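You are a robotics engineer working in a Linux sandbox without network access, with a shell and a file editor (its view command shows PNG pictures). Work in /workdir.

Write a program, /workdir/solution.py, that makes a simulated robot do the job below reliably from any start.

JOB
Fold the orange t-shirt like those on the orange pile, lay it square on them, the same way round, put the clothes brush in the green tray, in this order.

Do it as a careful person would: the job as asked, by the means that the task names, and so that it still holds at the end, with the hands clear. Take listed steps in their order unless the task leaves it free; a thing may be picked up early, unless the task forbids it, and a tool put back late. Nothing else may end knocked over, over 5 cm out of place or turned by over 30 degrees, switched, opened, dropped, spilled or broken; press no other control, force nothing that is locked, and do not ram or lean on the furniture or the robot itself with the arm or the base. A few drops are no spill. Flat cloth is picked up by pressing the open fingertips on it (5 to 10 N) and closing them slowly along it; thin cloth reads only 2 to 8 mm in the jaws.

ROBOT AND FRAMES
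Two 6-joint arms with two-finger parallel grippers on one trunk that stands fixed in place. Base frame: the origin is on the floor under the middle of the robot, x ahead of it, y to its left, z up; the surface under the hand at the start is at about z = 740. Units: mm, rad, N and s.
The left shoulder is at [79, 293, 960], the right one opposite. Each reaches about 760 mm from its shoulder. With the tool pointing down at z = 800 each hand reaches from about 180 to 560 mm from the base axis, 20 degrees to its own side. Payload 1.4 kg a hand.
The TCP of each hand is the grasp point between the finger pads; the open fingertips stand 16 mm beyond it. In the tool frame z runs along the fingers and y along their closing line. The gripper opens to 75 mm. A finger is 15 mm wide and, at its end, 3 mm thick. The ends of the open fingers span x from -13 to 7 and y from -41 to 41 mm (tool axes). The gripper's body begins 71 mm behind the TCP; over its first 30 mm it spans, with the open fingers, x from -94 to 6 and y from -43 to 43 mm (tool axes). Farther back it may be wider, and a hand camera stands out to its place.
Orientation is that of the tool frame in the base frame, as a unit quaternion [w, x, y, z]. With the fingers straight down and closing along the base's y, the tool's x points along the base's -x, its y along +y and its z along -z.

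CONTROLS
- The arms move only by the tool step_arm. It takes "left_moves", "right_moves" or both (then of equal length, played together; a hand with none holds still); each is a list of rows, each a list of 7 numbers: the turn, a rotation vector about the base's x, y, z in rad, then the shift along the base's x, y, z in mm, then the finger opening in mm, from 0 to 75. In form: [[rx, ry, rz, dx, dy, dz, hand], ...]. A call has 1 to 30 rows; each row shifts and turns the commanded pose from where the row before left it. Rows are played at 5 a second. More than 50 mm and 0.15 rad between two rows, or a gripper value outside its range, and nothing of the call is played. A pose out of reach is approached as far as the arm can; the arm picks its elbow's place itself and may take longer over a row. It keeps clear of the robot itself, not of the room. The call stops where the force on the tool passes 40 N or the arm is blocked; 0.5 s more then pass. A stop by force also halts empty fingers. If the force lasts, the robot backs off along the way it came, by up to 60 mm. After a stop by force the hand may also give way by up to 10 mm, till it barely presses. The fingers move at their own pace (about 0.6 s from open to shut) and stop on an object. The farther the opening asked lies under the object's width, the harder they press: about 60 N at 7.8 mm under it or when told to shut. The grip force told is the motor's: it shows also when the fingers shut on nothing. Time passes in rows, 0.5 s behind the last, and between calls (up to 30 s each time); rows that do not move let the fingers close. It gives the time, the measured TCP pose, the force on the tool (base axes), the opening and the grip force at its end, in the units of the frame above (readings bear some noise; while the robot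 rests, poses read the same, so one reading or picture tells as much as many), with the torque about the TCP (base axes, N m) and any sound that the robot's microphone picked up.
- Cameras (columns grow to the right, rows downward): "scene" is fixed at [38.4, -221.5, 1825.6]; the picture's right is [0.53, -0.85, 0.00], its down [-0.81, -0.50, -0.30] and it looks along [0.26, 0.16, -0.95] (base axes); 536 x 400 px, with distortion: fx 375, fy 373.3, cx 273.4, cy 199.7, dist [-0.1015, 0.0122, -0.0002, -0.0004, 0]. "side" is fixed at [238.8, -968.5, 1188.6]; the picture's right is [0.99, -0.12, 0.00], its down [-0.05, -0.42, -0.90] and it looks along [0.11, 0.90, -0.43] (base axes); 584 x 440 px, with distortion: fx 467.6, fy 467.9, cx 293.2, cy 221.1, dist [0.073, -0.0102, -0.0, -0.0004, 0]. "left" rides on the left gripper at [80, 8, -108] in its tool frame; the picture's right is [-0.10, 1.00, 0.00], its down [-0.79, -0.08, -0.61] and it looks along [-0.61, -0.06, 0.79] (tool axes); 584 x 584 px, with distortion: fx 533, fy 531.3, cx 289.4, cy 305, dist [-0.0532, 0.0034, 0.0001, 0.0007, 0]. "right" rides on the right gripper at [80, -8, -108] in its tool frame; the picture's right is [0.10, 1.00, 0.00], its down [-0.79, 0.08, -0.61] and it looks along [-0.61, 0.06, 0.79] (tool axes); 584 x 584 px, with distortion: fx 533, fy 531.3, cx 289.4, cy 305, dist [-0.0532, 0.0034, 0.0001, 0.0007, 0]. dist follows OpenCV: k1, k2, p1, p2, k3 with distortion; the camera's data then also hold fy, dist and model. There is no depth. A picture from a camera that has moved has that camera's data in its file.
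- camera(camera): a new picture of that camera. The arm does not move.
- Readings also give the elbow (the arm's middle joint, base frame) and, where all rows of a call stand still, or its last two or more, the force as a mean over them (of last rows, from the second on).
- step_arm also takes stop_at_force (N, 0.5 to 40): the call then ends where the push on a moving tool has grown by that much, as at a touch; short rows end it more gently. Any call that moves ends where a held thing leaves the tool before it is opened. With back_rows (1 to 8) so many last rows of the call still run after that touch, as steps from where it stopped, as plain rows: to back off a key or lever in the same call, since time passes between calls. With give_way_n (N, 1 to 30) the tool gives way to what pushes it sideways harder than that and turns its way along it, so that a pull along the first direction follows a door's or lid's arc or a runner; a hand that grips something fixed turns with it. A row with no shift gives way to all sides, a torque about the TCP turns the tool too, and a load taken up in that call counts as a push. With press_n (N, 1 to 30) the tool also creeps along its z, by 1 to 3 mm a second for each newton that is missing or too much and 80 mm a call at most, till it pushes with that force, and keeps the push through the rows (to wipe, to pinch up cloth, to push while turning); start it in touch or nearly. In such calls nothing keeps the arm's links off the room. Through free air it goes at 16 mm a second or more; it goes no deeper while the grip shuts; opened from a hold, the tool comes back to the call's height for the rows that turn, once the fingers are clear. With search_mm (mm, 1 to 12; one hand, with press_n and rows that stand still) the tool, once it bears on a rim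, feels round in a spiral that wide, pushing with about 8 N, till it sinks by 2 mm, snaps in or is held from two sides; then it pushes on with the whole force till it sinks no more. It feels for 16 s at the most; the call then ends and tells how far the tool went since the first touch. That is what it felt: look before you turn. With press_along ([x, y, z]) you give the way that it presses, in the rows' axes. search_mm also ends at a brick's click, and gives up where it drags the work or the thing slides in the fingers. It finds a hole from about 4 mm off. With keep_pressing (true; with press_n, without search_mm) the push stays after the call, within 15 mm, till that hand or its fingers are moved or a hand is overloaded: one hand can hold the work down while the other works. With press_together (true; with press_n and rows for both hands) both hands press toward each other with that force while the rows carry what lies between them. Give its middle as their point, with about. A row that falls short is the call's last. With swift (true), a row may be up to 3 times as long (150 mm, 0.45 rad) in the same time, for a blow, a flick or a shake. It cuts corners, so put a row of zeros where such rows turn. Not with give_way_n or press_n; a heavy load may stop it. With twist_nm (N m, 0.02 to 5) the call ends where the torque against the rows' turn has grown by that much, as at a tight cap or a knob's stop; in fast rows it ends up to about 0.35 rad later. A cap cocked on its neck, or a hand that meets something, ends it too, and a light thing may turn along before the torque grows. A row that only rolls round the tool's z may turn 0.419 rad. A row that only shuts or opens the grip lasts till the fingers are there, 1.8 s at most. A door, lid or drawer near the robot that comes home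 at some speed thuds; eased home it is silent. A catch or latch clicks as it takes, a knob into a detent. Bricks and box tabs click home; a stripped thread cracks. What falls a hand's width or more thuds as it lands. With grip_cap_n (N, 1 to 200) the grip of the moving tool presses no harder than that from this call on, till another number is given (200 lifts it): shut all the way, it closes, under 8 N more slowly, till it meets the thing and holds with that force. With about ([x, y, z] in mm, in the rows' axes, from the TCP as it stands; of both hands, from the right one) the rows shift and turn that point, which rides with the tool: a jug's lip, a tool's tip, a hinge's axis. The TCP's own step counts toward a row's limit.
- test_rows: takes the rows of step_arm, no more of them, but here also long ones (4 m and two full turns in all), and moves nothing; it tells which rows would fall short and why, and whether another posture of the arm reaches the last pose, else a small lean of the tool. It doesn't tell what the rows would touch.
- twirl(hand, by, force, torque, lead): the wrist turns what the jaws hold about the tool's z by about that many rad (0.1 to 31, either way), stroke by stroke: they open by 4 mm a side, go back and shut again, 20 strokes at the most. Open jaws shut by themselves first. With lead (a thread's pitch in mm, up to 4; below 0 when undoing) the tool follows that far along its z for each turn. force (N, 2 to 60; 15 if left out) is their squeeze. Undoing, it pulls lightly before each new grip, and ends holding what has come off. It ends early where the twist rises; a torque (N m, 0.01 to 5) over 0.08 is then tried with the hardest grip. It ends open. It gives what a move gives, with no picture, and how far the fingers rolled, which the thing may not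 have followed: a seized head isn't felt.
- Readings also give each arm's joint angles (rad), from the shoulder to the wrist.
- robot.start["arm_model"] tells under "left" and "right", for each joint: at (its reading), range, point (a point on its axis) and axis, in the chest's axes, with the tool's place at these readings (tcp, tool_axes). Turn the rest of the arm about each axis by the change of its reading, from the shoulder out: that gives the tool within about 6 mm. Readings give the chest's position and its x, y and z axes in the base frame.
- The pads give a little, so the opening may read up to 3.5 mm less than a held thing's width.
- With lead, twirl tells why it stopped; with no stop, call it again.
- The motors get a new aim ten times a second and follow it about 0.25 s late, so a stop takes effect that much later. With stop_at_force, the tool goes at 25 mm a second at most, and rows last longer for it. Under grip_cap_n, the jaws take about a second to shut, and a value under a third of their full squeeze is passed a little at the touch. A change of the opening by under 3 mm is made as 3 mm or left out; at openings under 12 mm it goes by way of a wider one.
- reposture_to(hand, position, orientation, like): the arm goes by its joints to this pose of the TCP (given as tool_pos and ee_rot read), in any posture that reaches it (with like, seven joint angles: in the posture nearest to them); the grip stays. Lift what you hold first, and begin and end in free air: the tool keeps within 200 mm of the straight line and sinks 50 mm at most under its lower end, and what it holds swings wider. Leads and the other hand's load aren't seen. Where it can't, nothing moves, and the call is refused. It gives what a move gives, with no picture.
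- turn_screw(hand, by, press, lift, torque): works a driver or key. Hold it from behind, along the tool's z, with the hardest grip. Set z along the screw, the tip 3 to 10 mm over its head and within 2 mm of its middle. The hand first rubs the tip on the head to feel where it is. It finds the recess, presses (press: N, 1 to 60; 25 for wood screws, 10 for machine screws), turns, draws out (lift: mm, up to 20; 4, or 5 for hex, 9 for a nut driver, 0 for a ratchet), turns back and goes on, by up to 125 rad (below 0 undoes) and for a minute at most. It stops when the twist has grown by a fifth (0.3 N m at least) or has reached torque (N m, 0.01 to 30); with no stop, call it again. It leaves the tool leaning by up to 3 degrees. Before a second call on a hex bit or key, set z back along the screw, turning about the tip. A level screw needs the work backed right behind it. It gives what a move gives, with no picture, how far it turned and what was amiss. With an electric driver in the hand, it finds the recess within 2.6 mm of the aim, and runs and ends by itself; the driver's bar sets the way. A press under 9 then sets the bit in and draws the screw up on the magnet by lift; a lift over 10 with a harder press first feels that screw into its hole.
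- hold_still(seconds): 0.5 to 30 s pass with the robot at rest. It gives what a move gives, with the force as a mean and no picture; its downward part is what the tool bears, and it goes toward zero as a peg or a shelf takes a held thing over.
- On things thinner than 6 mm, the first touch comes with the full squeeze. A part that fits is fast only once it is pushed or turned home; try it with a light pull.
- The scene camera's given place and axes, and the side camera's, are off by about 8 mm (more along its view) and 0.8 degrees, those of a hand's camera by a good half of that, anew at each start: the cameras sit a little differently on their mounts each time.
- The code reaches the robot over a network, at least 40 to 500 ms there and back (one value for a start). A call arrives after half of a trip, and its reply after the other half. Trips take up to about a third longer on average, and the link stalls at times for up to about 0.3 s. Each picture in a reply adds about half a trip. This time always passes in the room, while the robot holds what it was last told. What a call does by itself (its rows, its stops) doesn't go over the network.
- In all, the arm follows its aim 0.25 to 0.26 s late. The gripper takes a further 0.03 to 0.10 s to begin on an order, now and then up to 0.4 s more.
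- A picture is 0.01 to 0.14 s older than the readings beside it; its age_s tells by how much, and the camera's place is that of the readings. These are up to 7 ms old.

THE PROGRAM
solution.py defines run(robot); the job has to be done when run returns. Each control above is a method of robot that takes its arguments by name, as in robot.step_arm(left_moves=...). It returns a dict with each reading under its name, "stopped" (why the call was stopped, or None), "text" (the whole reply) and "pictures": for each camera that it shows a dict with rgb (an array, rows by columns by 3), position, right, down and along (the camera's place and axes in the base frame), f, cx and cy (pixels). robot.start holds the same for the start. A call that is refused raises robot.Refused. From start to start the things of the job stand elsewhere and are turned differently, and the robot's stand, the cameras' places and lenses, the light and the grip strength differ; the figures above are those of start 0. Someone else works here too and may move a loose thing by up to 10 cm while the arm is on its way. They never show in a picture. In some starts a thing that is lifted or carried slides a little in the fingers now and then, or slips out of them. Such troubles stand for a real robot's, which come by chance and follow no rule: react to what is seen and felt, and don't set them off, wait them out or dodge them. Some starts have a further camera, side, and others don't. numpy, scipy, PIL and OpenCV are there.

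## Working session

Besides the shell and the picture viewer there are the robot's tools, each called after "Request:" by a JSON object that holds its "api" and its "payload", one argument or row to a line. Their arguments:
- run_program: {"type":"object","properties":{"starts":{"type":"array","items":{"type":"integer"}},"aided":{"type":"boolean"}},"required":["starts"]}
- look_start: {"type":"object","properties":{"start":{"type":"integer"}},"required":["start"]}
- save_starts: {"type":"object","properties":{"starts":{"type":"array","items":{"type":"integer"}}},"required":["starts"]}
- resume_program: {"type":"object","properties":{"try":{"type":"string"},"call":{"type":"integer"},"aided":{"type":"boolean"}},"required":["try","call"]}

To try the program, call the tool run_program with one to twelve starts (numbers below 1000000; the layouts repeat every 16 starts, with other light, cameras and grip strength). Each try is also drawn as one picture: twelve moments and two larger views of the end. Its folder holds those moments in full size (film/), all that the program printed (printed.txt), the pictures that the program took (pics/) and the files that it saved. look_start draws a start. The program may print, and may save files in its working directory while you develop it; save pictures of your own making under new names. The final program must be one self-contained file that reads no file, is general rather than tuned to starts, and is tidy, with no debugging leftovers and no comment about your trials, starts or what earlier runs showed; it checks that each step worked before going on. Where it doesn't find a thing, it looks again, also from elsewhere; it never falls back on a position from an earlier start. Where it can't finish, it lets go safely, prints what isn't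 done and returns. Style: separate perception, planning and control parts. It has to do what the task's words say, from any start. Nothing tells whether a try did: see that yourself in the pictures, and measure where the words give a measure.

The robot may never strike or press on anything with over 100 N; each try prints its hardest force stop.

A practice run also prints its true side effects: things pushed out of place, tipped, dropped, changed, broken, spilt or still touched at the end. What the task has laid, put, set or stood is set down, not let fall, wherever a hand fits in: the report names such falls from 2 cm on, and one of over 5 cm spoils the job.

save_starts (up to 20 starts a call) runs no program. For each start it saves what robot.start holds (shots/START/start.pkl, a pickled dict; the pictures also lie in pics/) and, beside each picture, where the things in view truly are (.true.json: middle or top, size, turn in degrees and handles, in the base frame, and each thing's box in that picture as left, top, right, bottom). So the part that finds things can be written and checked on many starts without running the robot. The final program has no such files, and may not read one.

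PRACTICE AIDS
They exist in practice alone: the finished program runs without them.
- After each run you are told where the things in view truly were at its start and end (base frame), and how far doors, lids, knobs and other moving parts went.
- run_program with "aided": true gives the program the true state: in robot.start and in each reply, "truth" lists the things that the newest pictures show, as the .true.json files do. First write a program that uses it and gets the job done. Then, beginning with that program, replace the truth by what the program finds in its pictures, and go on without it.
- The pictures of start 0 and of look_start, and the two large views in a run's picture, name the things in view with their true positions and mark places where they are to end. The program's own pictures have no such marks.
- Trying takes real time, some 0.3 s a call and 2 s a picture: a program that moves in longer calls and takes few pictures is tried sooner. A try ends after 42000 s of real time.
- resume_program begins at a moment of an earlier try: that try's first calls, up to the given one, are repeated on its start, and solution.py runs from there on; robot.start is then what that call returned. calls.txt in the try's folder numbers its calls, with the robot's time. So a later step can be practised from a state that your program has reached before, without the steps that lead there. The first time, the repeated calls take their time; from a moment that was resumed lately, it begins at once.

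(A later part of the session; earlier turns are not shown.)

```bash
cd /workdir && wc -l src/*.py && ls
```

```text
   87 src/0_head.py
  256 src/1_perception.py
  300 src/2_planning.py
  118 src/3_control.py
  232 src/4_job.py
  993 total
an.py
exp
mk.py
mk2.py
pics
runs
shots
solution.py
src
start0
tmp
tools_montage.py
tr.py
v2.py
v3.py
view.py
```

```bash
cd /workdir && cat src/0_head.py src/1_perception.py
```

```text
"""Fold the orange t-shirt, lay it on the orange pile, put the clothes brush in the green tray.

The shirt stays print up throughout. It is slid round until it lies crosswise, both sides are
folded under, the strip is slid on until its collar points away, and it is lifted by its middle
line, which halves it, and laid on the pile. Units: mm, rad, N; base frame.
"""
import itertools
import math
from dataclasses import dataclass, replace
from functools import cached_property, partial

import cv2
import numpy as np
from scipy import ndimage
from scipy.optimize import least_squares
from scipy.spatial.distance import cdist
from scipy.spatial.transform import Rotation

SIDES = ("left", "right")
SIGN = {"left": 1, "right": -1}
TABLE = 740.0
CLOTH = TABLE + 2.0
UP = np.array([0.0, 0.0, 1.0])
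FINGERTIP = 16.0
OPEN = 75.0
rad = math.radians


class Trouble(Exception):
    """A step that cannot be finished."""


def wrap(angle, period=2 * math.pi):
    return (angle + period / 2) % period - period / 2


def direction(angle):
    return np.array([math.cos(angle), math.sin(angle), 0.0])


@dataclass(frozen=True)
class Patch:
    """A rectangle on a level plane; a garment's heading points to its collar."""
    x: float
    y: float
    heading: float
    length: float
    width: float
    z: float = CLOTH

    @property
    def centre(self):
        return np.array([self.x, self.y, self.z])

    @property
    def along(self):
        return direction(self.heading)

    @property
    def across(self):
        return direction(self.heading + math.pi / 2)

    def at(self, along, across, up=0.0):
        return self.centre + along * self.along + across * self.across + up * UP

    def local(self, points):
        return (np.asarray(points)[..., :2] - self.centre[:2]) @ np.array([self.along[:2], self.across[:2]]).T

    def distance(self, points):
        return np.linalg.norm(np.maximum(abs(self.local(points)) - [self.length / 2, self.width / 2], 0), axis=-1)

    def holds(self, points, margin=0.0):
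        return self.distance(points) <= margin

    def corners(self):
        return np.array([self.at(a * self.length / 2, b * self.width / 2) for a in (-1, 1) for b in (-1, 1)])

    def moved(self, along=0.0, across=0.0, turn=0.0, **changes):
        x, y, _ = self.at(along, across)
        return replace(self, x=x, y=y, heading=self.heading + turn, **changes)

    def shifted(self, by):
        return replace(self, x=self.x + by[0], y=self.y + by[1])

    def toward(self, other, share):
        x, y, z = self.centre + (other.centre - self.centre) * share
        return replace(self, x=x, y=y, z=z, heading=self.heading + wrap(other.heading - self.heading) * share)
# ---------------------------------------------------------------------------- perception

WORKSPACE = Patch(520.0, 0.0, 0.0, 720.0, 1500.0)
FIRST_LOOK = Patch(480.0, 0.0, 0.0, 450.0, 700.0)
TIP_CORNERS = np.array([[7.0, -39.0, FINGERTIP], [7.0, 39.0, FINGERTIP]])


class View:
    """A picture with its camera; shift corrects the camera's given place."""

    def __init__(self, picture, shift=0.0):
        self.rgb = np.asarray(picture["rgb"], np.float32)
        self.position = np.array(picture["position"], float) + shift
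        self.axes = np.array([picture["right"], picture["down"], picture["along"]], float)
        self.focal = np.array([picture["f"], picture.get("fy", picture["f"])], float)
        self.middle = np.array([picture["cx"], picture["cy"]], float)
        self.distortion = picture.get("dist", [0.0] * 5)

    def project(self, points):
        x, y, depth = np.moveaxis((points - self.position) @ self.axes.T, -1, 0)
        x, y = np.clip([x, y] / np.maximum(depth, 1e-3), -1.3, 1.3)
        k1, k2, p1, p2, k3 = self.distortion
        r2 = x * x + y * y
        gain = 1 + r2 * (k1 + r2 * (k2 + r2 * k3))
        u = x * gain + 2 * p1 * x * y + p2 * (r2 + 2 * x * x)
        v = y * gain + 2 * p2 * x * y + p1 * (r2 + 2 * y * y)
        return np.stack([u, v], -1) * self.focal + self.middle


class Plan:
    """What a view shows of a patch, as if seen from straight above, with the white set neutral."""

    def __init__(self, view, patch, step):
        self.step = step
        along, across = np.meshgrid(*[np.arange(-round(size / 2 / step), round(size / 2 / step) + 1) * step
                                      for size in (patch.length, patch.width)], indexing="ij")
        self.points = patch.centre + along[..., None] * patch.along + across[..., None] * patch.across
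        pixels = view.project(self.points).astype(np.float32)
        self.seen = ((pixels >= 0) & (pixels <= np.array(view.rgb.shape[1::-1]) - 1)).all(-1)
        rgb = cv2.remap(cv2.GaussianBlur(view.rgb, (0, 0), 0.6), pixels[..., 0], pixels[..., 1], cv2.INTER_LINEAR)
        floor = rgb.min(-1) * self.seen
        white = np.median(rgb[floor >= np.percentile(floor, 88)], axis=0)
        self.red, self.green, self.blue = np.moveaxis(rgb / np.maximum(white, 1.0), -1, 0) * self.seen
        self.warmth = (self.red - self.blue) / np.maximum(self.red, 0.05)
        self.hue = (self.green - self.blue) / np.maximum(self.red - self.blue, 0.01)

    def orange(self):
        mask = (self.warmth > 0.33) & (self.hue < 0.43) & (self.red > 0.3)
        return ndimage.binary_fill_holes(ndimage.binary_closing(mask))

    def wooden(self):
        return (self.warmth > 0.28) & (self.hue > 0.42) & (self.hue < 0.8) & (self.red > 0.42)

    def greenish(self):
        return (self.green - np.maximum(self.red, self.blue) > 0.18 * self.green) & (self.green > 0.2)

    def paleness(self):
        return np.clip(self.blue / np.maximum(self.red, 0.05), 0, 1).astype(np.float32)

    def depth(self, mask):
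        return cv2.distanceTransform(mask.astype(np.uint8), cv2.DIST_L2, cv2.DIST_MASK_PRECISE) * self.step

    def blobs(self, mask, least_area):
        """The connected parts of a mask, the largest first."""
        labels, _ = ndimage.label(mask)
        areas = np.bincount(labels.ravel())[1:] * self.step ** 2
        return [labels == i + 1 for i in np.argsort(-areas) if areas[i] >= least_area]


def around(patch, margin, **changes):
    return replace(patch, length=patch.length + 2 * margin, width=patch.width + 2 * margin, **changes)


def enclosing(points):
    """The smallest rectangle round some points of a level plane."""
    (x, y), (first, second), angle = cv2.minAreaRect(points[:, :2].astype(np.float32))
    heading = wrap(rad(angle + (90 if second > first else 0)), math.pi)
    return Patch(x, y, heading, max(first, second), min(first, second), points[0, 2])


def edges(points, patch, stations):
    """The right and the left edge of a shape at some stations along a patch."""
    along, across = patch.local(points).T
    slices = [across[abs(along - station) < 4] for station in stations]
    return np.array([(part.min(), part.max()) if len(part) else (np.nan, np.nan) for part in slices]).T


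def straight_line(stations, values):
    """Slope and offset of a line through the values, unmoved by a few strays."""
    known = np.isfinite(values)
    if known.sum() < len(values) / 2:
        return 0.0, 0.0
    return least_squares(lambda line: np.polyval(line, stations[known]) - values[known], [0.0, 0.0],
                         loss="soft_l1", f_scale=1.5).x


def square_up(points, patch):
    """Lay a patch on a shape's middle line, from end to end, as wide as its hem half."""
    for _ in range(3):
        low, high = np.percentile(patch.local(points)[:, 0], [0.2, 99.9])
        patch = patch.moved(along=(low + high) / 2, length=high - low)
        stations = np.linspace(-0.45, 0.38, 40) * patch.length
        right, left = edges(points, patch, stations)
        slope, offset = straight_line(stations, (left + right) / 2)
        patch = patch.moved(across=offset, turn=math.atan(slope), width=np.nanmedian((left - right)[stations < 0]))
    return patch


def align_to_side(points, patch):
    """Lay a flat shirt's patch on a shirt of which only the hem and the left side are unfolded."""
    stations = np.linspace(-0.45, 0.0, 25) * patch.length
    for _ in range(3):
        slope, offset = straight_line(stations, edges(points, patch, stations)[1])
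        patch = patch.moved(across=offset - patch.width / 2, turn=math.atan(slope))
    return patch.moved(along=np.percentile(patch.local(points)[:, 0], 0.2) + patch.length / 2)


def mirror_axis(plan, mask):
    """The heading of a flat shirt: along its axis of symmetry, toward the wider end."""
    points = plan.points[mask][::7, :2]
    centre = points.mean(0)
    hull = set(map(tuple, np.round(points / 12).astype(int)))

    def match(angle):
        normal = direction(angle + math.pi / 2)[:2]
        mirrored = points - 2 * np.outer((points - centre) @ normal, normal)
        return sum(cell in hull for cell in map(tuple, np.round(mirrored / 12).astype(int)))

    patch = Patch(*centre, max(np.radians(np.arange(0, 180, 3)), key=match), 0.0, 0.0)
    along, across = patch.local(points).T
    return patch if np.average(along, weights=across ** 4) > 0 else patch.moved(turn=-math.pi)


def find_garments(view):
    """The flat shirt and, roughly, the orange pile."""
    plan = Plan(view, WORKSPACE, 2.5)
    orange = plan.orange()
    cores = plan.blobs(plan.depth(orange) > 60, 400)
    if len(cores) < 2:
        return None
    pile = around(enclosing(plan.points[cores[1]]), 60)
    rest = next(blob for blob in plan.blobs(orange & ~pile.holds(plan.points, 6), 400) if blob[cores[0]].any())
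    return square_up(plan.points[rest], mirror_axis(plan, rest)), pile


def garment_points(view, guess, pile):
    """The points of the garment that lies about where guess is."""
    plan = Plan(view, around(guess, 230), 2.0)
    blobs = plan.blobs(plan.orange() & ~pile.holds(plan.points, 14), 20000)
    return plan.points[blobs[0]] if blobs else None


def find_print(view, patch):
    """The middle of the boldest part of the print on a garment."""
    plan = Plan(view, around(patch, 60), 2.0)
    inside = (plan.depth(plan.orange()) > 25) & patch.holds(plan.points)
    if not inside.any():
        return None
    pale = (plan.paleness() - np.median(plan.paleness()[inside])) * inside
    boldness = cv2.GaussianBlur(pale, (0, 0), 18 / plan.step)
    return plan.points.reshape(-1, 3)[boldness.argmax()]


def find_pile(view, guess):
    """The top of the pile that lies about where guess is; its print lies toward the folded end."""
    plan = Plan(view, around(guess, 160), 1.5)
    orange = plan.orange()
    depth = plan.depth(orange)
    cores = [core for core in plan.blobs(depth > 60, 400) if enclosing(plan.points[core]).length < 150]
    if not cores:
        return None
    core = min(cores, key=lambda blob: np.linalg.norm(plan.points[blob].mean(0) - guess.centre))
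    top = orange & around(enclosing(plan.points[core]), 64).holds(plan.points)
    points = plan.points[top]
    inside = top & (depth > 12)
    ink = np.maximum(plan.paleness()[inside] - np.median(plan.paleness()[inside]) - 0.12, 0)
    if ink.sum() == 0:
        return None
    middle = np.average(plan.points[inside], axis=0, weights=ink)
    pile = enclosing(points)
    collarward = plan.points[inside].mean(0) - middle
    pile = max((pile.moved(turn=k * math.pi / 2) for k in range(4)), key=lambda patch: patch.along @ collarward)
    for _ in range(2):
        stations = np.linspace(-0.3, 0.2, 20) * pile.length
        slopes = [straight_line(stations, edge)[0] for edge in edges(points, pile, stations)]
        pile = pile.moved(turn=math.atan(np.mean(slopes)))
    low, high = np.percentile(pile.local(points), [0.3, 99.7], axis=0)
    flank = (pile.local(view.position) - pile.local(middle)) * (pile.z - TABLE - 12) / (view.position[2] - pile.z)
    low, high = low - np.minimum(flank, 0), high - np.maximum(flank, 0)
    pile = pile.moved(along=(low[0] + high[0]) / 2, across=pile.local(middle)[1], length=high[0] - low[0],
                      width=high[1] - low[1])
    return replace(pile, heading=wrap(pile.heading))


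def find_box(plan, mask, lengths, widths, least_share):
    """The largest rectangle of about the given size that a part of a mask spans and fills enough."""
    for blob in plan.blobs(ndimage.binary_opening(ndimage.binary_closing(mask, iterations=2), iterations=2), 1200):
        box = enclosing(plan.points[blob])
        filled = blob.sum() * plan.step ** 2 > least_share * box.length * box.width
        if filled and lengths[0] < box.length < lengths[1] and widths[0] < box.width < widths[1]:
            return box
    return None


def find_brush(view, region):
    plan = Plan(view, region, 2.0)
    return find_box(plan, plan.wooden(), (85, 150), (16, 62), 0.6)


def find_tray(view, region):
    plan = Plan(view, region, 2.0)
    return find_box(plan, plan.greenish(), (135, 230), (60, 125), 0.25)


def has_moved(before, now, region, colour):
    """Whether a colour shows where it did not before; what the arms hide counts for nothing."""
    earlier, later = Plan(before, region, 2.5), Plan(now, region, 2.5)
    return bool(later.blobs(colour(later) & (earlier.depth(~colour(earlier)) > 6), 300))


def mount_error(picture, tcp, axes):
    """How far a hand camera sits from its given place (tool axes), told by the open fingertips."""
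    view = View(picture)
    corners = tcp + TIP_CORNERS @ axes.T
    red = cv2.GaussianBlur(view.rgb[..., 0], (0, 0), 1.0)
    tips = []
    for column, row in np.round(view.project(corners)).astype(int):
        window = red[row - 60:row + 110, column - 70:column + 70]
        dark, light = np.percentile(window, [3, 75])
        labels, _ = ndimage.label(window < dark + 0.4 * (light - dark))
        rows, columns = np.nonzero(labels == np.bincount(labels[-1], minlength=2)[1:].argmax() + 1)
        if len(rows) < 500 or rows.min() == 0:
            return None
        tips.append([column - 70 + columns[rows <= rows.min() + 4].mean(), row - 60 + rows.min()])
    found = least_squares(lambda error: (view.project(corners - axes @ error) - tips).ravel(), np.zeros(3))
    return found.x if np.linalg.norm(found.x) < 18 and abs(found.fun).max() < 8 else None


def scene_error(scene, close, spot, level):
    """What must be added to the scene camera's places, told by a print that a hand camera sees
    at the touched spot; level is that spot's true height."""
    near = Plan(close, Patch(*spot[:2], 0.0, 130.0, 130.0, spot[2]), 0.5)
    clear = ndimage.binary_erosion(near.red > 0.55 * np.percentile(near.red[near.seen], 70), iterations=6)
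    clear = clear.astype(np.float32)
    pale = cv2.GaussianBlur(near.paleness() * clear, (0, 0), 5) / (cv2.GaussianBlur(clear, (0, 0), 5) + 1e-6)
    pale, clear = pale[::2, ::2], clear[::2, ::2]
    far = Plan(scene, Patch(*spot[:2], 0.0, 230.0, 230.0, level), 1.0).paleness()
    best = (0.6, None)
    for degrees in range(-8, 9, 2):
        turn = cv2.getRotationMatrix2D((65, 65), degrees, 1.0)
        scores = cv2.matchTemplate(far, cv2.warpAffine(pale, turn, pale.shape), cv2.TM_CCOEFF_NORMED,
                                   mask=cv2.warpAffine(clear, turn, pale.shape, flags=cv2.INTER_NEAREST))
        scores = np.nan_to_num(scores, posinf=0, neginf=0)
        if scores.max() > best[0]:
            best = (scores.max(), np.array([*(50 - np.array(np.unravel_index(scores.argmax(), scores.shape))), 0.0]))
    return best[1]
```

```bash
cd /workdir && cat src/2_planning.py src/3_control.py
```

```text
# ---------------------------------------------------------------------------- planning

FINGERS_DOWN = np.diag([-1.0, 1.0, -1.0])
HAND_BALLS = np.array([[80, 0, -108], [-82, 31, -83], [-82, -31, -83], [-6, 31, -83], [-6, -31, -83],
                       [-44, 0, -135], [-44, 0, -175]], float)
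HAND_RADII = np.array([35, 15, 15, 15, 15, 38, 42], float)
DECK_CORNER = np.array([155.0, 460.0, 870.0])   # of the platform that carries the arms
CRUISE = TABLE + 110.0
PARK_BEARINGS = {"left": (10, 35, -15, -45), "right": (10, 35, 60, 80, -15, -45)}   # degrees outward; a wall is left

# How dearly yaw, lean and roll are given up where a pose is out of reach.
ANY_ATTITUDE = (1.0, 0.3, 0.5)
LEVEL_JAWS = (1.0, 0.3, 3.0)
STEADY_LEAN = (0.7, 1.0, 0.7)

FOLD_LINE = 0.189       # from the shirt's middle line, as a share of its width
FOLD_OVERRUN = 40.0     # a folded edge is drawn on by so much, which pulls its flap straight
FOLD_LIFT = ({"left": 180.0, "right": 180.0}, {"left": 115.0, "right": 160.0})
FOLD_SWING = (150.0, 129.0)
HOLD_SPAN = 46.0        # from the strip's middle line to each hand
HOLD_SLACK = 3.0
HOLD_LEAN = rad(34)
HANG_LEAN = rad(22)
LAY_ROLL = rad(35)
LAY_BEYOND = 60.0
LAY_INSET = 11.0
LAY_HEIGHT = 22.0


@dataclass(frozen=True, eq=False)
class Pose:
    """The fingertips' place; yaw turns the hand, lean tips the fingers forward, roll to the left."""
    tip: np.ndarray
    yaw: float
    lean: float = 0.0
    roll: float = 0.0

    @property
    def attitude(self):
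        return np.array([self.yaw, self.lean, self.roll])

    @cached_property
    def axes(self):
        (cy, cl, cr), (sy, sl, sr) = np.cos(self.attitude), np.sin(self.attitude)
        return (np.array([[cy, -sy, 0], [sy, cy, 0], [0, 0, 1]]) @ np.array([[1, 0, 0], [0, cr, -sr], [0, sr, cr]])
                @ np.array([[cl, 0, -sl], [0, 1, 0], [sl, 0, cl]]) @ FINGERS_DOWN)

    @property
    def tcp(self):
        return self.tip - FINGERTIP * self.axes[:, 2]

    @property
    def balls(self):
        return self.tcp + HAND_BALLS @ self.axes.T

    def shifted(self, by):
        return replace(self, tip=self.tip + by)

    def toward(self, other, share):
        return Pose(self.tip + (other.tip - self.tip) * share,
                    *(self.attitude + (other.attitude - self.attitude) * share))

    def turn_to(self, other):
        return Rotation.from_matrix(other.axes @ self.axes.T).as_rotvec()


class Arm:
    """The geometry of one arm, taken from the robot's arm model."""

    def __init__(self, model, chest):
        points, axes = np.array(model["point"]) + chest, np.array(model["axis"])
        tcp, tool = np.array(model["tcp"]) + chest, np.array(model["tool_axes"])
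        wrist = points[5] + axes[5] * ((points[6] - points[5]) @ axes[5])
        self.base = np.array([*points[0, :2], points[1, 2]])
        self.offset, self.upper, self.fore, self.link = np.linalg.norm(
            np.diff([self.base, points[1], points[3], points[4], wrist], axis=0), axis=1)
        self.wrist = tool @ (wrist - tcp)
        joints = [1, 3, 4, 5, 6]
        limits = np.array(model["range"])[joints]
        self.play = (limits[:, 1] - limits[:, 0]) / 2 - 0.04
        self.middle = limits.mean(1) - np.array(model["at"])[joints] + self.solve(tcp, tool.T)[0]
        self.middle[3:] = 0.0

    def solve(self, tcp, axes):
        """The angles from the shoulder out, the reach to spare, and the joints' places."""
        wrist = tcp + axes @ self.wrist
        bearing = self.bearing(wrist)
        out, sideways = direction(bearing), direction(bearing + math.pi / 2)
        fingers = axes[:, 2]
        lean = math.atan2(fingers @ out, -fingers[2])
        shoulder = self.base + self.offset * out
        forearm_end = wrist - self.link * (math.sin(lean) * out - math.cos(lean) * UP)
        ahead, height = (forearm_end - shoulder) @ out, forearm_end[2] - shoulder[2]
        span, slope = math.hypot(ahead, height), math.atan2(height, ahead)
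        upper = slope + corner_angle(self.upper, span, self.fore)
        fore = slope - corner_angle(self.fore, span, self.upper)
        back = -(math.cos(lean) * out + math.sin(lean) * UP)
        angles = np.array([math.pi / 2 - upper, upper - fore, fore + math.pi / 2 - lean,
                           math.asin(max(-1.0, min(1.0, fingers @ sideways))),
                           math.atan2(-axes[:, 1] @ back, axes[:, 0] @ back)])
        elbow = shoulder + self.upper * (math.cos(upper) * out + math.sin(upper) * UP)
        return angles, self.upper + self.fore - span, np.array([shoulder, elbow, forearm_end, wrist, tcp])

    def bearing(self, point):
        return math.atan2(point[1] - self.base[1], point[0] - self.base[0])

    def margins(self, pose, other=None):
        """The room left, in about mm, to the arm's limits, the table, the deck and the other hand."""
        angles, spare, _ = self.solve(pose.tcp, pose.axes)
        balls = pose.balls
        rooms = [[spare - 4], 200 * (self.play - abs(angles - self.middle)), balls[:, 2] - HAND_RADII - TABLE + 4,
                 np.linalg.norm(np.maximum(abs(balls) - DECK_CORNER, 0), axis=1) - HAND_RADII - 20]
        if other is not None:
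            rooms.append((cdist(balls, other.balls) - HAND_RADII).min(1) - HAND_RADII - 6)
        return np.concatenate(rooms)

    def misfits(self, attitude, wish, weights, other):
        lacking = np.maximum(0, 8 - self.margins(Pose(wish.tip, *attitude), other))
        return np.concatenate([weights * (attitude - wish.attitude), 0.2 * lacking])

    def fit(self, wish, weights=ANY_ATTITUDE, other=None):
        """The pose at the wished place whose attitude is the nearest one that the arm can take."""
        if not self.misfits(wish.attitude, wish, weights, other).any():
            return wish
        bearing = self.bearing(wish.tip)
        guesses = ([np.clip(wish.yaw, bearing - 1.8, bearing + 1.8), wish.lean, wish.roll],
                   [np.clip(wish.yaw, bearing - 0.8, bearing + 0.8), 0.7, 0.0])
        fits = [least_squares(self.misfits, guess, args=(wish, weights, other), max_nfev=30) for guess in guesses]
        return Pose(wish.tip, *min(fits, key=lambda found: found.cost).x)

    def strain(self, wish, weights=ANY_ATTITUDE):
        """How far a wished pose lies from one that the arm can take."""
        return np.linalg.norm(self.misfits(self.fit(wish, weights).attitude, wish, weights, None))


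def corner_angle(first, second, opposite):
    return math.acos(max(-1.0, min(1.0, (first ** 2 + second ** 2 - opposite ** 2) / (2 * first * second))))


def fitted(arms, stage, weights=ANY_ATTITUDE):
    """A stage (a pose for each hand that moves) brought within reach, the hands clear of each other."""
    poses, other = {}, None
    for side, wish in stage.items():
        other = poses[side] = arms[side].fit(wish, weights, other)
    return poses


def shifted(stage, by):
    return {side: pose.shifted(by) for side, pose in stage.items()}


def in_steps(stages, speed):
    """The stages with enough between them that no step is longer than speed."""
    steps = stages[:1]
    for start, goal in zip(stages, stages[1:]):
        count = math.ceil(max(max(np.linalg.norm(goal[side].tip - start[side].tip) / speed,
                                  np.linalg.norm(start[side].turn_to(goal[side])) / 0.12, 1) for side in goal))
        steps += [{side: start[side].toward(goal[side], (i + 1) / count) for side in goal} for i in range(count)]
    return steps


def plan_route(arms, start, goal):
    """Up, across above all things on the table, and down."""
    stages = []
    for share in np.linspace(0, 1, 5):
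        stage = {side: start[side].toward(goal[side], share) for side in goal}
        stages.append({side: pose.shifted(UP * max(0, CRUISE - pose.tip[2])) for side, pose in stage.items()})
    return [fitted(arms, stage) for stage in stages + [goal]]


def rest_pose(arms, side, outward=10.0, radius=200.0):
    arm, bearing = arms[side], SIGN[side] * rad(outward)
    return arm.fit(Pose(arm.base + radius * direction(bearing), bearing, rad(5)))


def plan_parks(arms, eye, patches):
    """Places to rest the arms, those first that hide the least of some patches from a camera."""
    def hidden(side, pose):
        joints = arms[side].solve(pose.tcp, pose.axes)[2]
        points = np.concatenate([*(np.linspace(a, b, 6) for a, b in zip(joints, joints[1:])), pose.balls])
        scale = (eye[2] - TABLE) / (eye[2] - points[:, 2])
        shadow = eye + (points - eye) * scale[:, None]
        return sum((np.maximum(0, 60 * scale - patch.distance(shadow)) ** 2).sum() for patch in patches)

    ranked = {side: sorted((rest_pose(arms, side, outward) for outward in PARK_BEARINGS[side]),
                           key=partial(hidden, side)) for side in SIDES}
    return [dict(zip(SIDES, poses)) for poses in zip(*ranked.values())]


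def plan_slide(arms, start, goal, holds, bulge=0.0):
    """Stages for fingertips that press on a garment and slide it from start to goal.

    holds gives (along, across, yaw) on the garment for each hand; a yaw of None is left to the arm.
    """
    shares = np.linspace(0, 1, 9)
    patches = [start.toward(goal, share) for share in shares]
    patches = [replace(patch, y=patch.y + bulge * 6.75 * share * (1 - share) ** 2)
               for patch, share in zip(patches, shares)]
    halfway = patches[len(patches) // 2]
    yaws = {side: arms[side].bearing(halfway.at(along, across)) - halfway.heading if yaw is None else yaw
            for side, (along, across, yaw) in holds.items()}
    return [fitted(arms, {side: Pose(patch.at(along, across), patch.heading + yaws[side], rad(10))
                          for side, (along, across, _) in holds.items()}) for patch in patches]


def shirt_holds(shirt):
    return {"left": (-0.33 * shirt.length, -0.36 * shirt.width, None),
            "right": (0.36 * shirt.length, 0.32 * shirt.width, None)}


def strip_holds(strip):
    return {"left": (-0.37 * strip.length, 0.0, 0.0), "right": (0.33 * strip.length, 0.0, None)}


def fold_pinches(shirt, across):
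    """Both hands at the ends of a fold line, the jaws closing across it."""
    return {"left": Pose(shirt.at(23 - shirt.length / 2, across), shirt.heading),
            "right": Pose(shirt.at(shirt.length / 2 - 26, across), shirt.heading + math.pi)}


def crosswise_place(arms, shirt):
    """Where to fold the sides: with the near sleeve on the table, as far as the arms reach."""
    def cost(ahead):
        place = replace(shirt, x=shirt.x + ahead, y=shirt.y - 15, heading=-math.pi / 2)
        pinches = fold_pinches(place, FOLD_LINE * shirt.width - FOLD_OVERRUN)
        return max(arms[side].strain(pose, LEVEL_JAWS) for side, pose in pinches.items()) + abs(ahead - 30) / 700, place

    return min(map(cost, range(-45, 31, 15)), key=lambda choice: choice[0])[1]


def plan_side_fold(arms, pinches, outward, lifts, swing):
    """Stages that lift a fold line till its flap hangs, and stages that lay it back on the flap."""
    def stage(out, share, gap=0.0):
        return fitted(arms, {side: pose.shifted(outward * out + UP * (lifts[side] * share + gap))
                             for side, pose in pinches.items()})

    lift = [stage(-swing * (1 - math.cos(angle)), math.sin(angle)) for angle in np.radians(range(30, 91, 15))]
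    lay = [stage(-swing + (swing + FOLD_OVERRUN) * share, 1 - share, 8 * share) for share in np.linspace(0, 1, 7)[1:]]
    return lift, lay


def middle_hold(line, span, lean=HOLD_LEAN, roll=0.0):
    """The hands facing each other on the strip's middle line, the jaws closing across that line."""
    return {side: Pose(line.at(0, SIGN[side] * span), line.heading - SIGN[side] * math.pi / 2, lean, SIGN[side] * roll)
            for side in SIDES}


def lengthwise_place(arms, strip, pile, near_edge):
    """Where to pick the strip up: collar away, clear of the pile, in good reach of both hands."""
    def cost(heading, y):
        x = max(strip.x - 30, near_edge + 0.37 * strip.length + 25)
        place = replace(strip, x=x, y=y, heading=heading)
        strain = max(arms[side].strain(pose, LEVEL_JAWS) for side, pose in middle_hold(place, HOLD_SPAN).items())
        strain += 0.08 * max(0, np.linalg.norm((place.at(0.33 * strip.length, 0) - arms["right"].base)[:2]) - 640) / 50
        gap = pile.distance(np.linspace(*place.corners()[::2], 12)).min()
        return strain + 0.3 * abs(heading - strip.heading) + abs(y - strip.y) / 1500 + max(0, 25 - gap) / 50, place

    choices = itertools.product(np.radians([-20, -10, 0]), strip.y + np.array([-90, -60, -30, 0, 30]))
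    return min(itertools.starmap(cost, choices), key=lambda choice: choice[0])[1]


def plan_half_fold(arms, strip, pile, span):
    """Stages that lift the strip by its middle line, carry it past the pile, lay it back on it and leave."""
    drop = strip.length / 2 + 14
    hanging = replace(strip, z=pile.z + drop + 15)
    lean = HOLD_LEAN + HANG_LEAN

    def hang_at(beyond):
        return pile.moved(along=pile.length / 2 + beyond, z=pile.z + drop - 0.6 * beyond)

    beyond = next((beyond for beyond in np.arange(LAY_BEYOND, 0, -10)
                   if all(arms[side].margins(pose).min() > 4 for side, pose
                          in fitted(arms, middle_hold(hang_at(beyond), span, lean, LAY_ROLL), STEADY_LEAN).items())), 0)
    start = hang_at(beyond)
    end = pile.moved(along=LAY_INSET - pile.length / 2, z=pile.z + LAY_HEIGHT)
    lift = [middle_hold(strip.toward(hanging, share), span, HOLD_LEAN + HANG_LEAN * share)
            for share in np.linspace(0, 1, 6)[1:]]
    carry = [middle_hold(hanging.toward(replace(start, z=hanging.z), share), span, lean, LAY_ROLL * share)
             for share in np.linspace(0, 1, 10)[1:]]
    lay = [middle_hold(start.toward(end, share), span, HOLD_LEAN + HANG_LEAN * min(1, 2.5 * (1 - share)), LAY_ROLL)
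           for share in np.linspace(0, 1, 8)]
    leave = [middle_hold(end.moved(along=-20 * share, z=end.z + 80 * share), span + 20 * share,
                         roll=LAY_ROLL * (1 - share)) for share in (0.3, 1.0)]
    return [[fitted(arms, stage, STEADY_LEAN) for stage in stages] for stages in (lift, carry, lay, leave)]


def plan_transfer(arm, brush, place):
    """The poses at which a hand takes the brush across its middle and sets it down, equally tilted."""
    def cost(yaws, lean, roll):
        poses = [Pose(patch.centre * [1, 1, 0] + UP * (patch.z + 10), yaw, lean, roll)
                 for patch, yaw in zip((brush, place), yaws)]
        lacking = sum(max(0, 12 - arm.margins(pose.shifted(UP * up)).min()) for pose in poses for up in (0, 70))
        twist = sum(abs(pose.yaw - arm.bearing(pose.tip)) for pose in poses)
        return lacking + abs(lean) + 3 * abs(roll) + 0.05 * twist, poses

    yaws = itertools.product(*[wrap(patch.heading, math.pi) + np.array([-math.pi, 0, math.pi]) for patch in (brush, place)])
    yaws = [pair for pair in yaws
            if all(abs(yaw - arm.bearing(patch.centre)) < 2.1 for yaw, patch in zip(pair, (brush, place)))]
    choices = itertools.product(yaws, np.radians(range(0, 46, 5)), np.radians([0, -12, 12]))
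    return min(itertools.starmap(cost, choices), key=lambda choice: choice[0])
# ---------------------------------------------------------------------------- control

MOST_ROWS = 30
PRESS_DOWN = {"press_along": [0, 0, -1]}


class Rig:
    """Moves the hands through stages and keeps the latest readings."""

    def __init__(self, robot):
        self.robot = robot
        self.reading = robot.start
        chest = np.array(robot.start["chest position"], float)
        self.arms = {side: Arm(robot.start["arm_model"][side], chest) for side in SIDES}
        self.opening = dict.fromkeys(SIDES, OPEN)
        self.bias = dict.fromkeys(SIDES, np.zeros(3))       # corrects a hand's readings
        self.mount = dict.fromkeys(SIDES, np.zeros(3))      # corrects its camera's place, in tool axes

    def pose(self, side):
        w, x, y, z = self.reading[f"{side}_ee_rot"]
        axes = Rotation.from_quat([x, y, z, w]).as_matrix()
        tip = np.array(self.reading[f"{side}_tool_pos"]) + FINGERTIP * axes[:, 2] + self.bias[side]
        yaw, roll, back = Rotation.from_matrix(axes @ FINGERS_DOWN).as_euler("ZXY")
        bearing = self.arms[side].bearing(tip)
        return Pose(tip, bearing + wrap(yaw - bearing), -back, roll)

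    def stage(self, sides=SIDES):
        return {side: self.pose(side) for side in sides}

    def width(self, side):
        return self.reading[f"{side}_width"]

    def off(self, stage):
        return max(np.linalg.norm(self.pose(side).tip - pose.tip) for side, pose in stage.items())

    def picture(self, camera):
        return self.robot.camera(camera=camera)["pictures"][camera]

    def hand_view(self, side, find_mount=False):
        picture, pose = self.picture(side), self.pose(side)
        mount = mount_error(picture, pose.tcp - self.bias[side], pose.axes) if find_mount else None
        if mount is not None:
            self.mount[side] = mount
        return View(picture, self.bias[side] + pose.axes @ self.mount[side])

    def play(self, rows, **options):
        moves = {f"{side}_moves": np.array(rows[side], float).tolist() for side in rows}
        self.reading = self.robot.step_arm(**moves, **options)
        return self.reading["stopped"]

    def grip(self, openings, rows=2, **options):
        self.opening.update(openings)
        return self.play({side: [[0] * 6 + [opening]] * rows for side, opening in openings.items()}, **options)

    def follow(self, stages, speed=40.0, pause=0, **options):
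        """Move through the stages, going on from where a call fell short; gives the reason of a stop."""
        sides = list(stages[0])
        steps = in_steps([self.stage(sides), *stages], speed) + stages[-1:] * pause
        setbacks = 0
        while len(steps) > 1:
            part, steps = steps[:MOST_ROWS + 1], steps[min(MOST_ROWS, len(steps) - 1):]
            rows = {side: [[*a[side].turn_to(b[side]), *(b[side].tcp - a[side].tcp), self.opening[side]]
                           for a, b in zip(part, part[1:])] for side in sides}
            if self.play(rows, **options):
                return self.reading["stopped"]
            if self.off(part[-1]) > 40:
                setbacks += 1
                if setbacks > 4:
                    raise Trouble("an arm cannot go where it is needed")
                reached = min(range(len(part)), key=lambda i: self.off(part[i]))
                steps = in_steps([self.stage(sides), *part[reached + 1 + setbacks:-1], *steps], speed)
        return None

    def move(self, stages, speed=40.0, pause=0, **options):
        stopped = self.follow(stages, speed, pause, **options)
        if stopped:
            raise Trouble(stopped)

    def travel(self, goal, openings=None, speed=42.0):
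        self.opening.update(openings or {})
        self.move(plan_route(self.arms, self.stage(goal), goal), speed)

    def rise(self, sides, height=70.0):
        here = self.stage(sides)
        self.move([fitted(self.arms, shifted(here, UP * height * share)) for share in (0.35, 1.0)], 25.0)

    def press(self, sides, force):
        """Sink till the hands rest on something with that force."""
        for rows in (7, 3, 3, 5, 5):
            before = self.stage(sides)
            self.grip({side: self.opening[side] for side in sides}, rows, press_n=force, **PRESS_DOWN)
            if all(before[side].tip[2] - self.pose(side).tip[2] < 1.5 for side in sides):
                return

    def unload(self, sides):
        """Go straight up a little, so that arms bent by pressing spring back."""
        self.move([shifted(self.stage(sides), UP * 26)], 13.0)

    def slide(self, stages, force):
        """Press the fingertips on cloth and draw it through the stages."""
        self.move([shifted(stages[0], UP * 6)])
        self.press(SIDES, force)
        sunk = {side: UP * (self.pose(side).tip[2] - stages[0][side].tip[2]) for side in SIDES}
        stages = [{side: pose.shifted(sunk[side]) for side, pose in stage.items()} for stage in stages[1:]]
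        self.move(stages, 12.0, 2, press_n=force, **PRESS_DOWN)
        self.rise(SIDES)

    def pinch(self, stage, force):
        """Press the open fingertips on cloth and close them along it."""
        self.move([shifted(stage, UP * 5)])
        opening = max(self.opening[side] for side in stage)
        widths = [opening, *np.arange(opening, 0, -5), 0, 0, 0]
        self.opening.update({side: 0.0 for side in stage})
        for _ in range(4):
            if not self.play({side: [[0] * 6 + [width] for width in widths] for side in stage},
                             press_n=force, **PRESS_DOWN):
                break
            widths = [width for width in widths if width < max(map(self.width, stage)) or width == 0]
```

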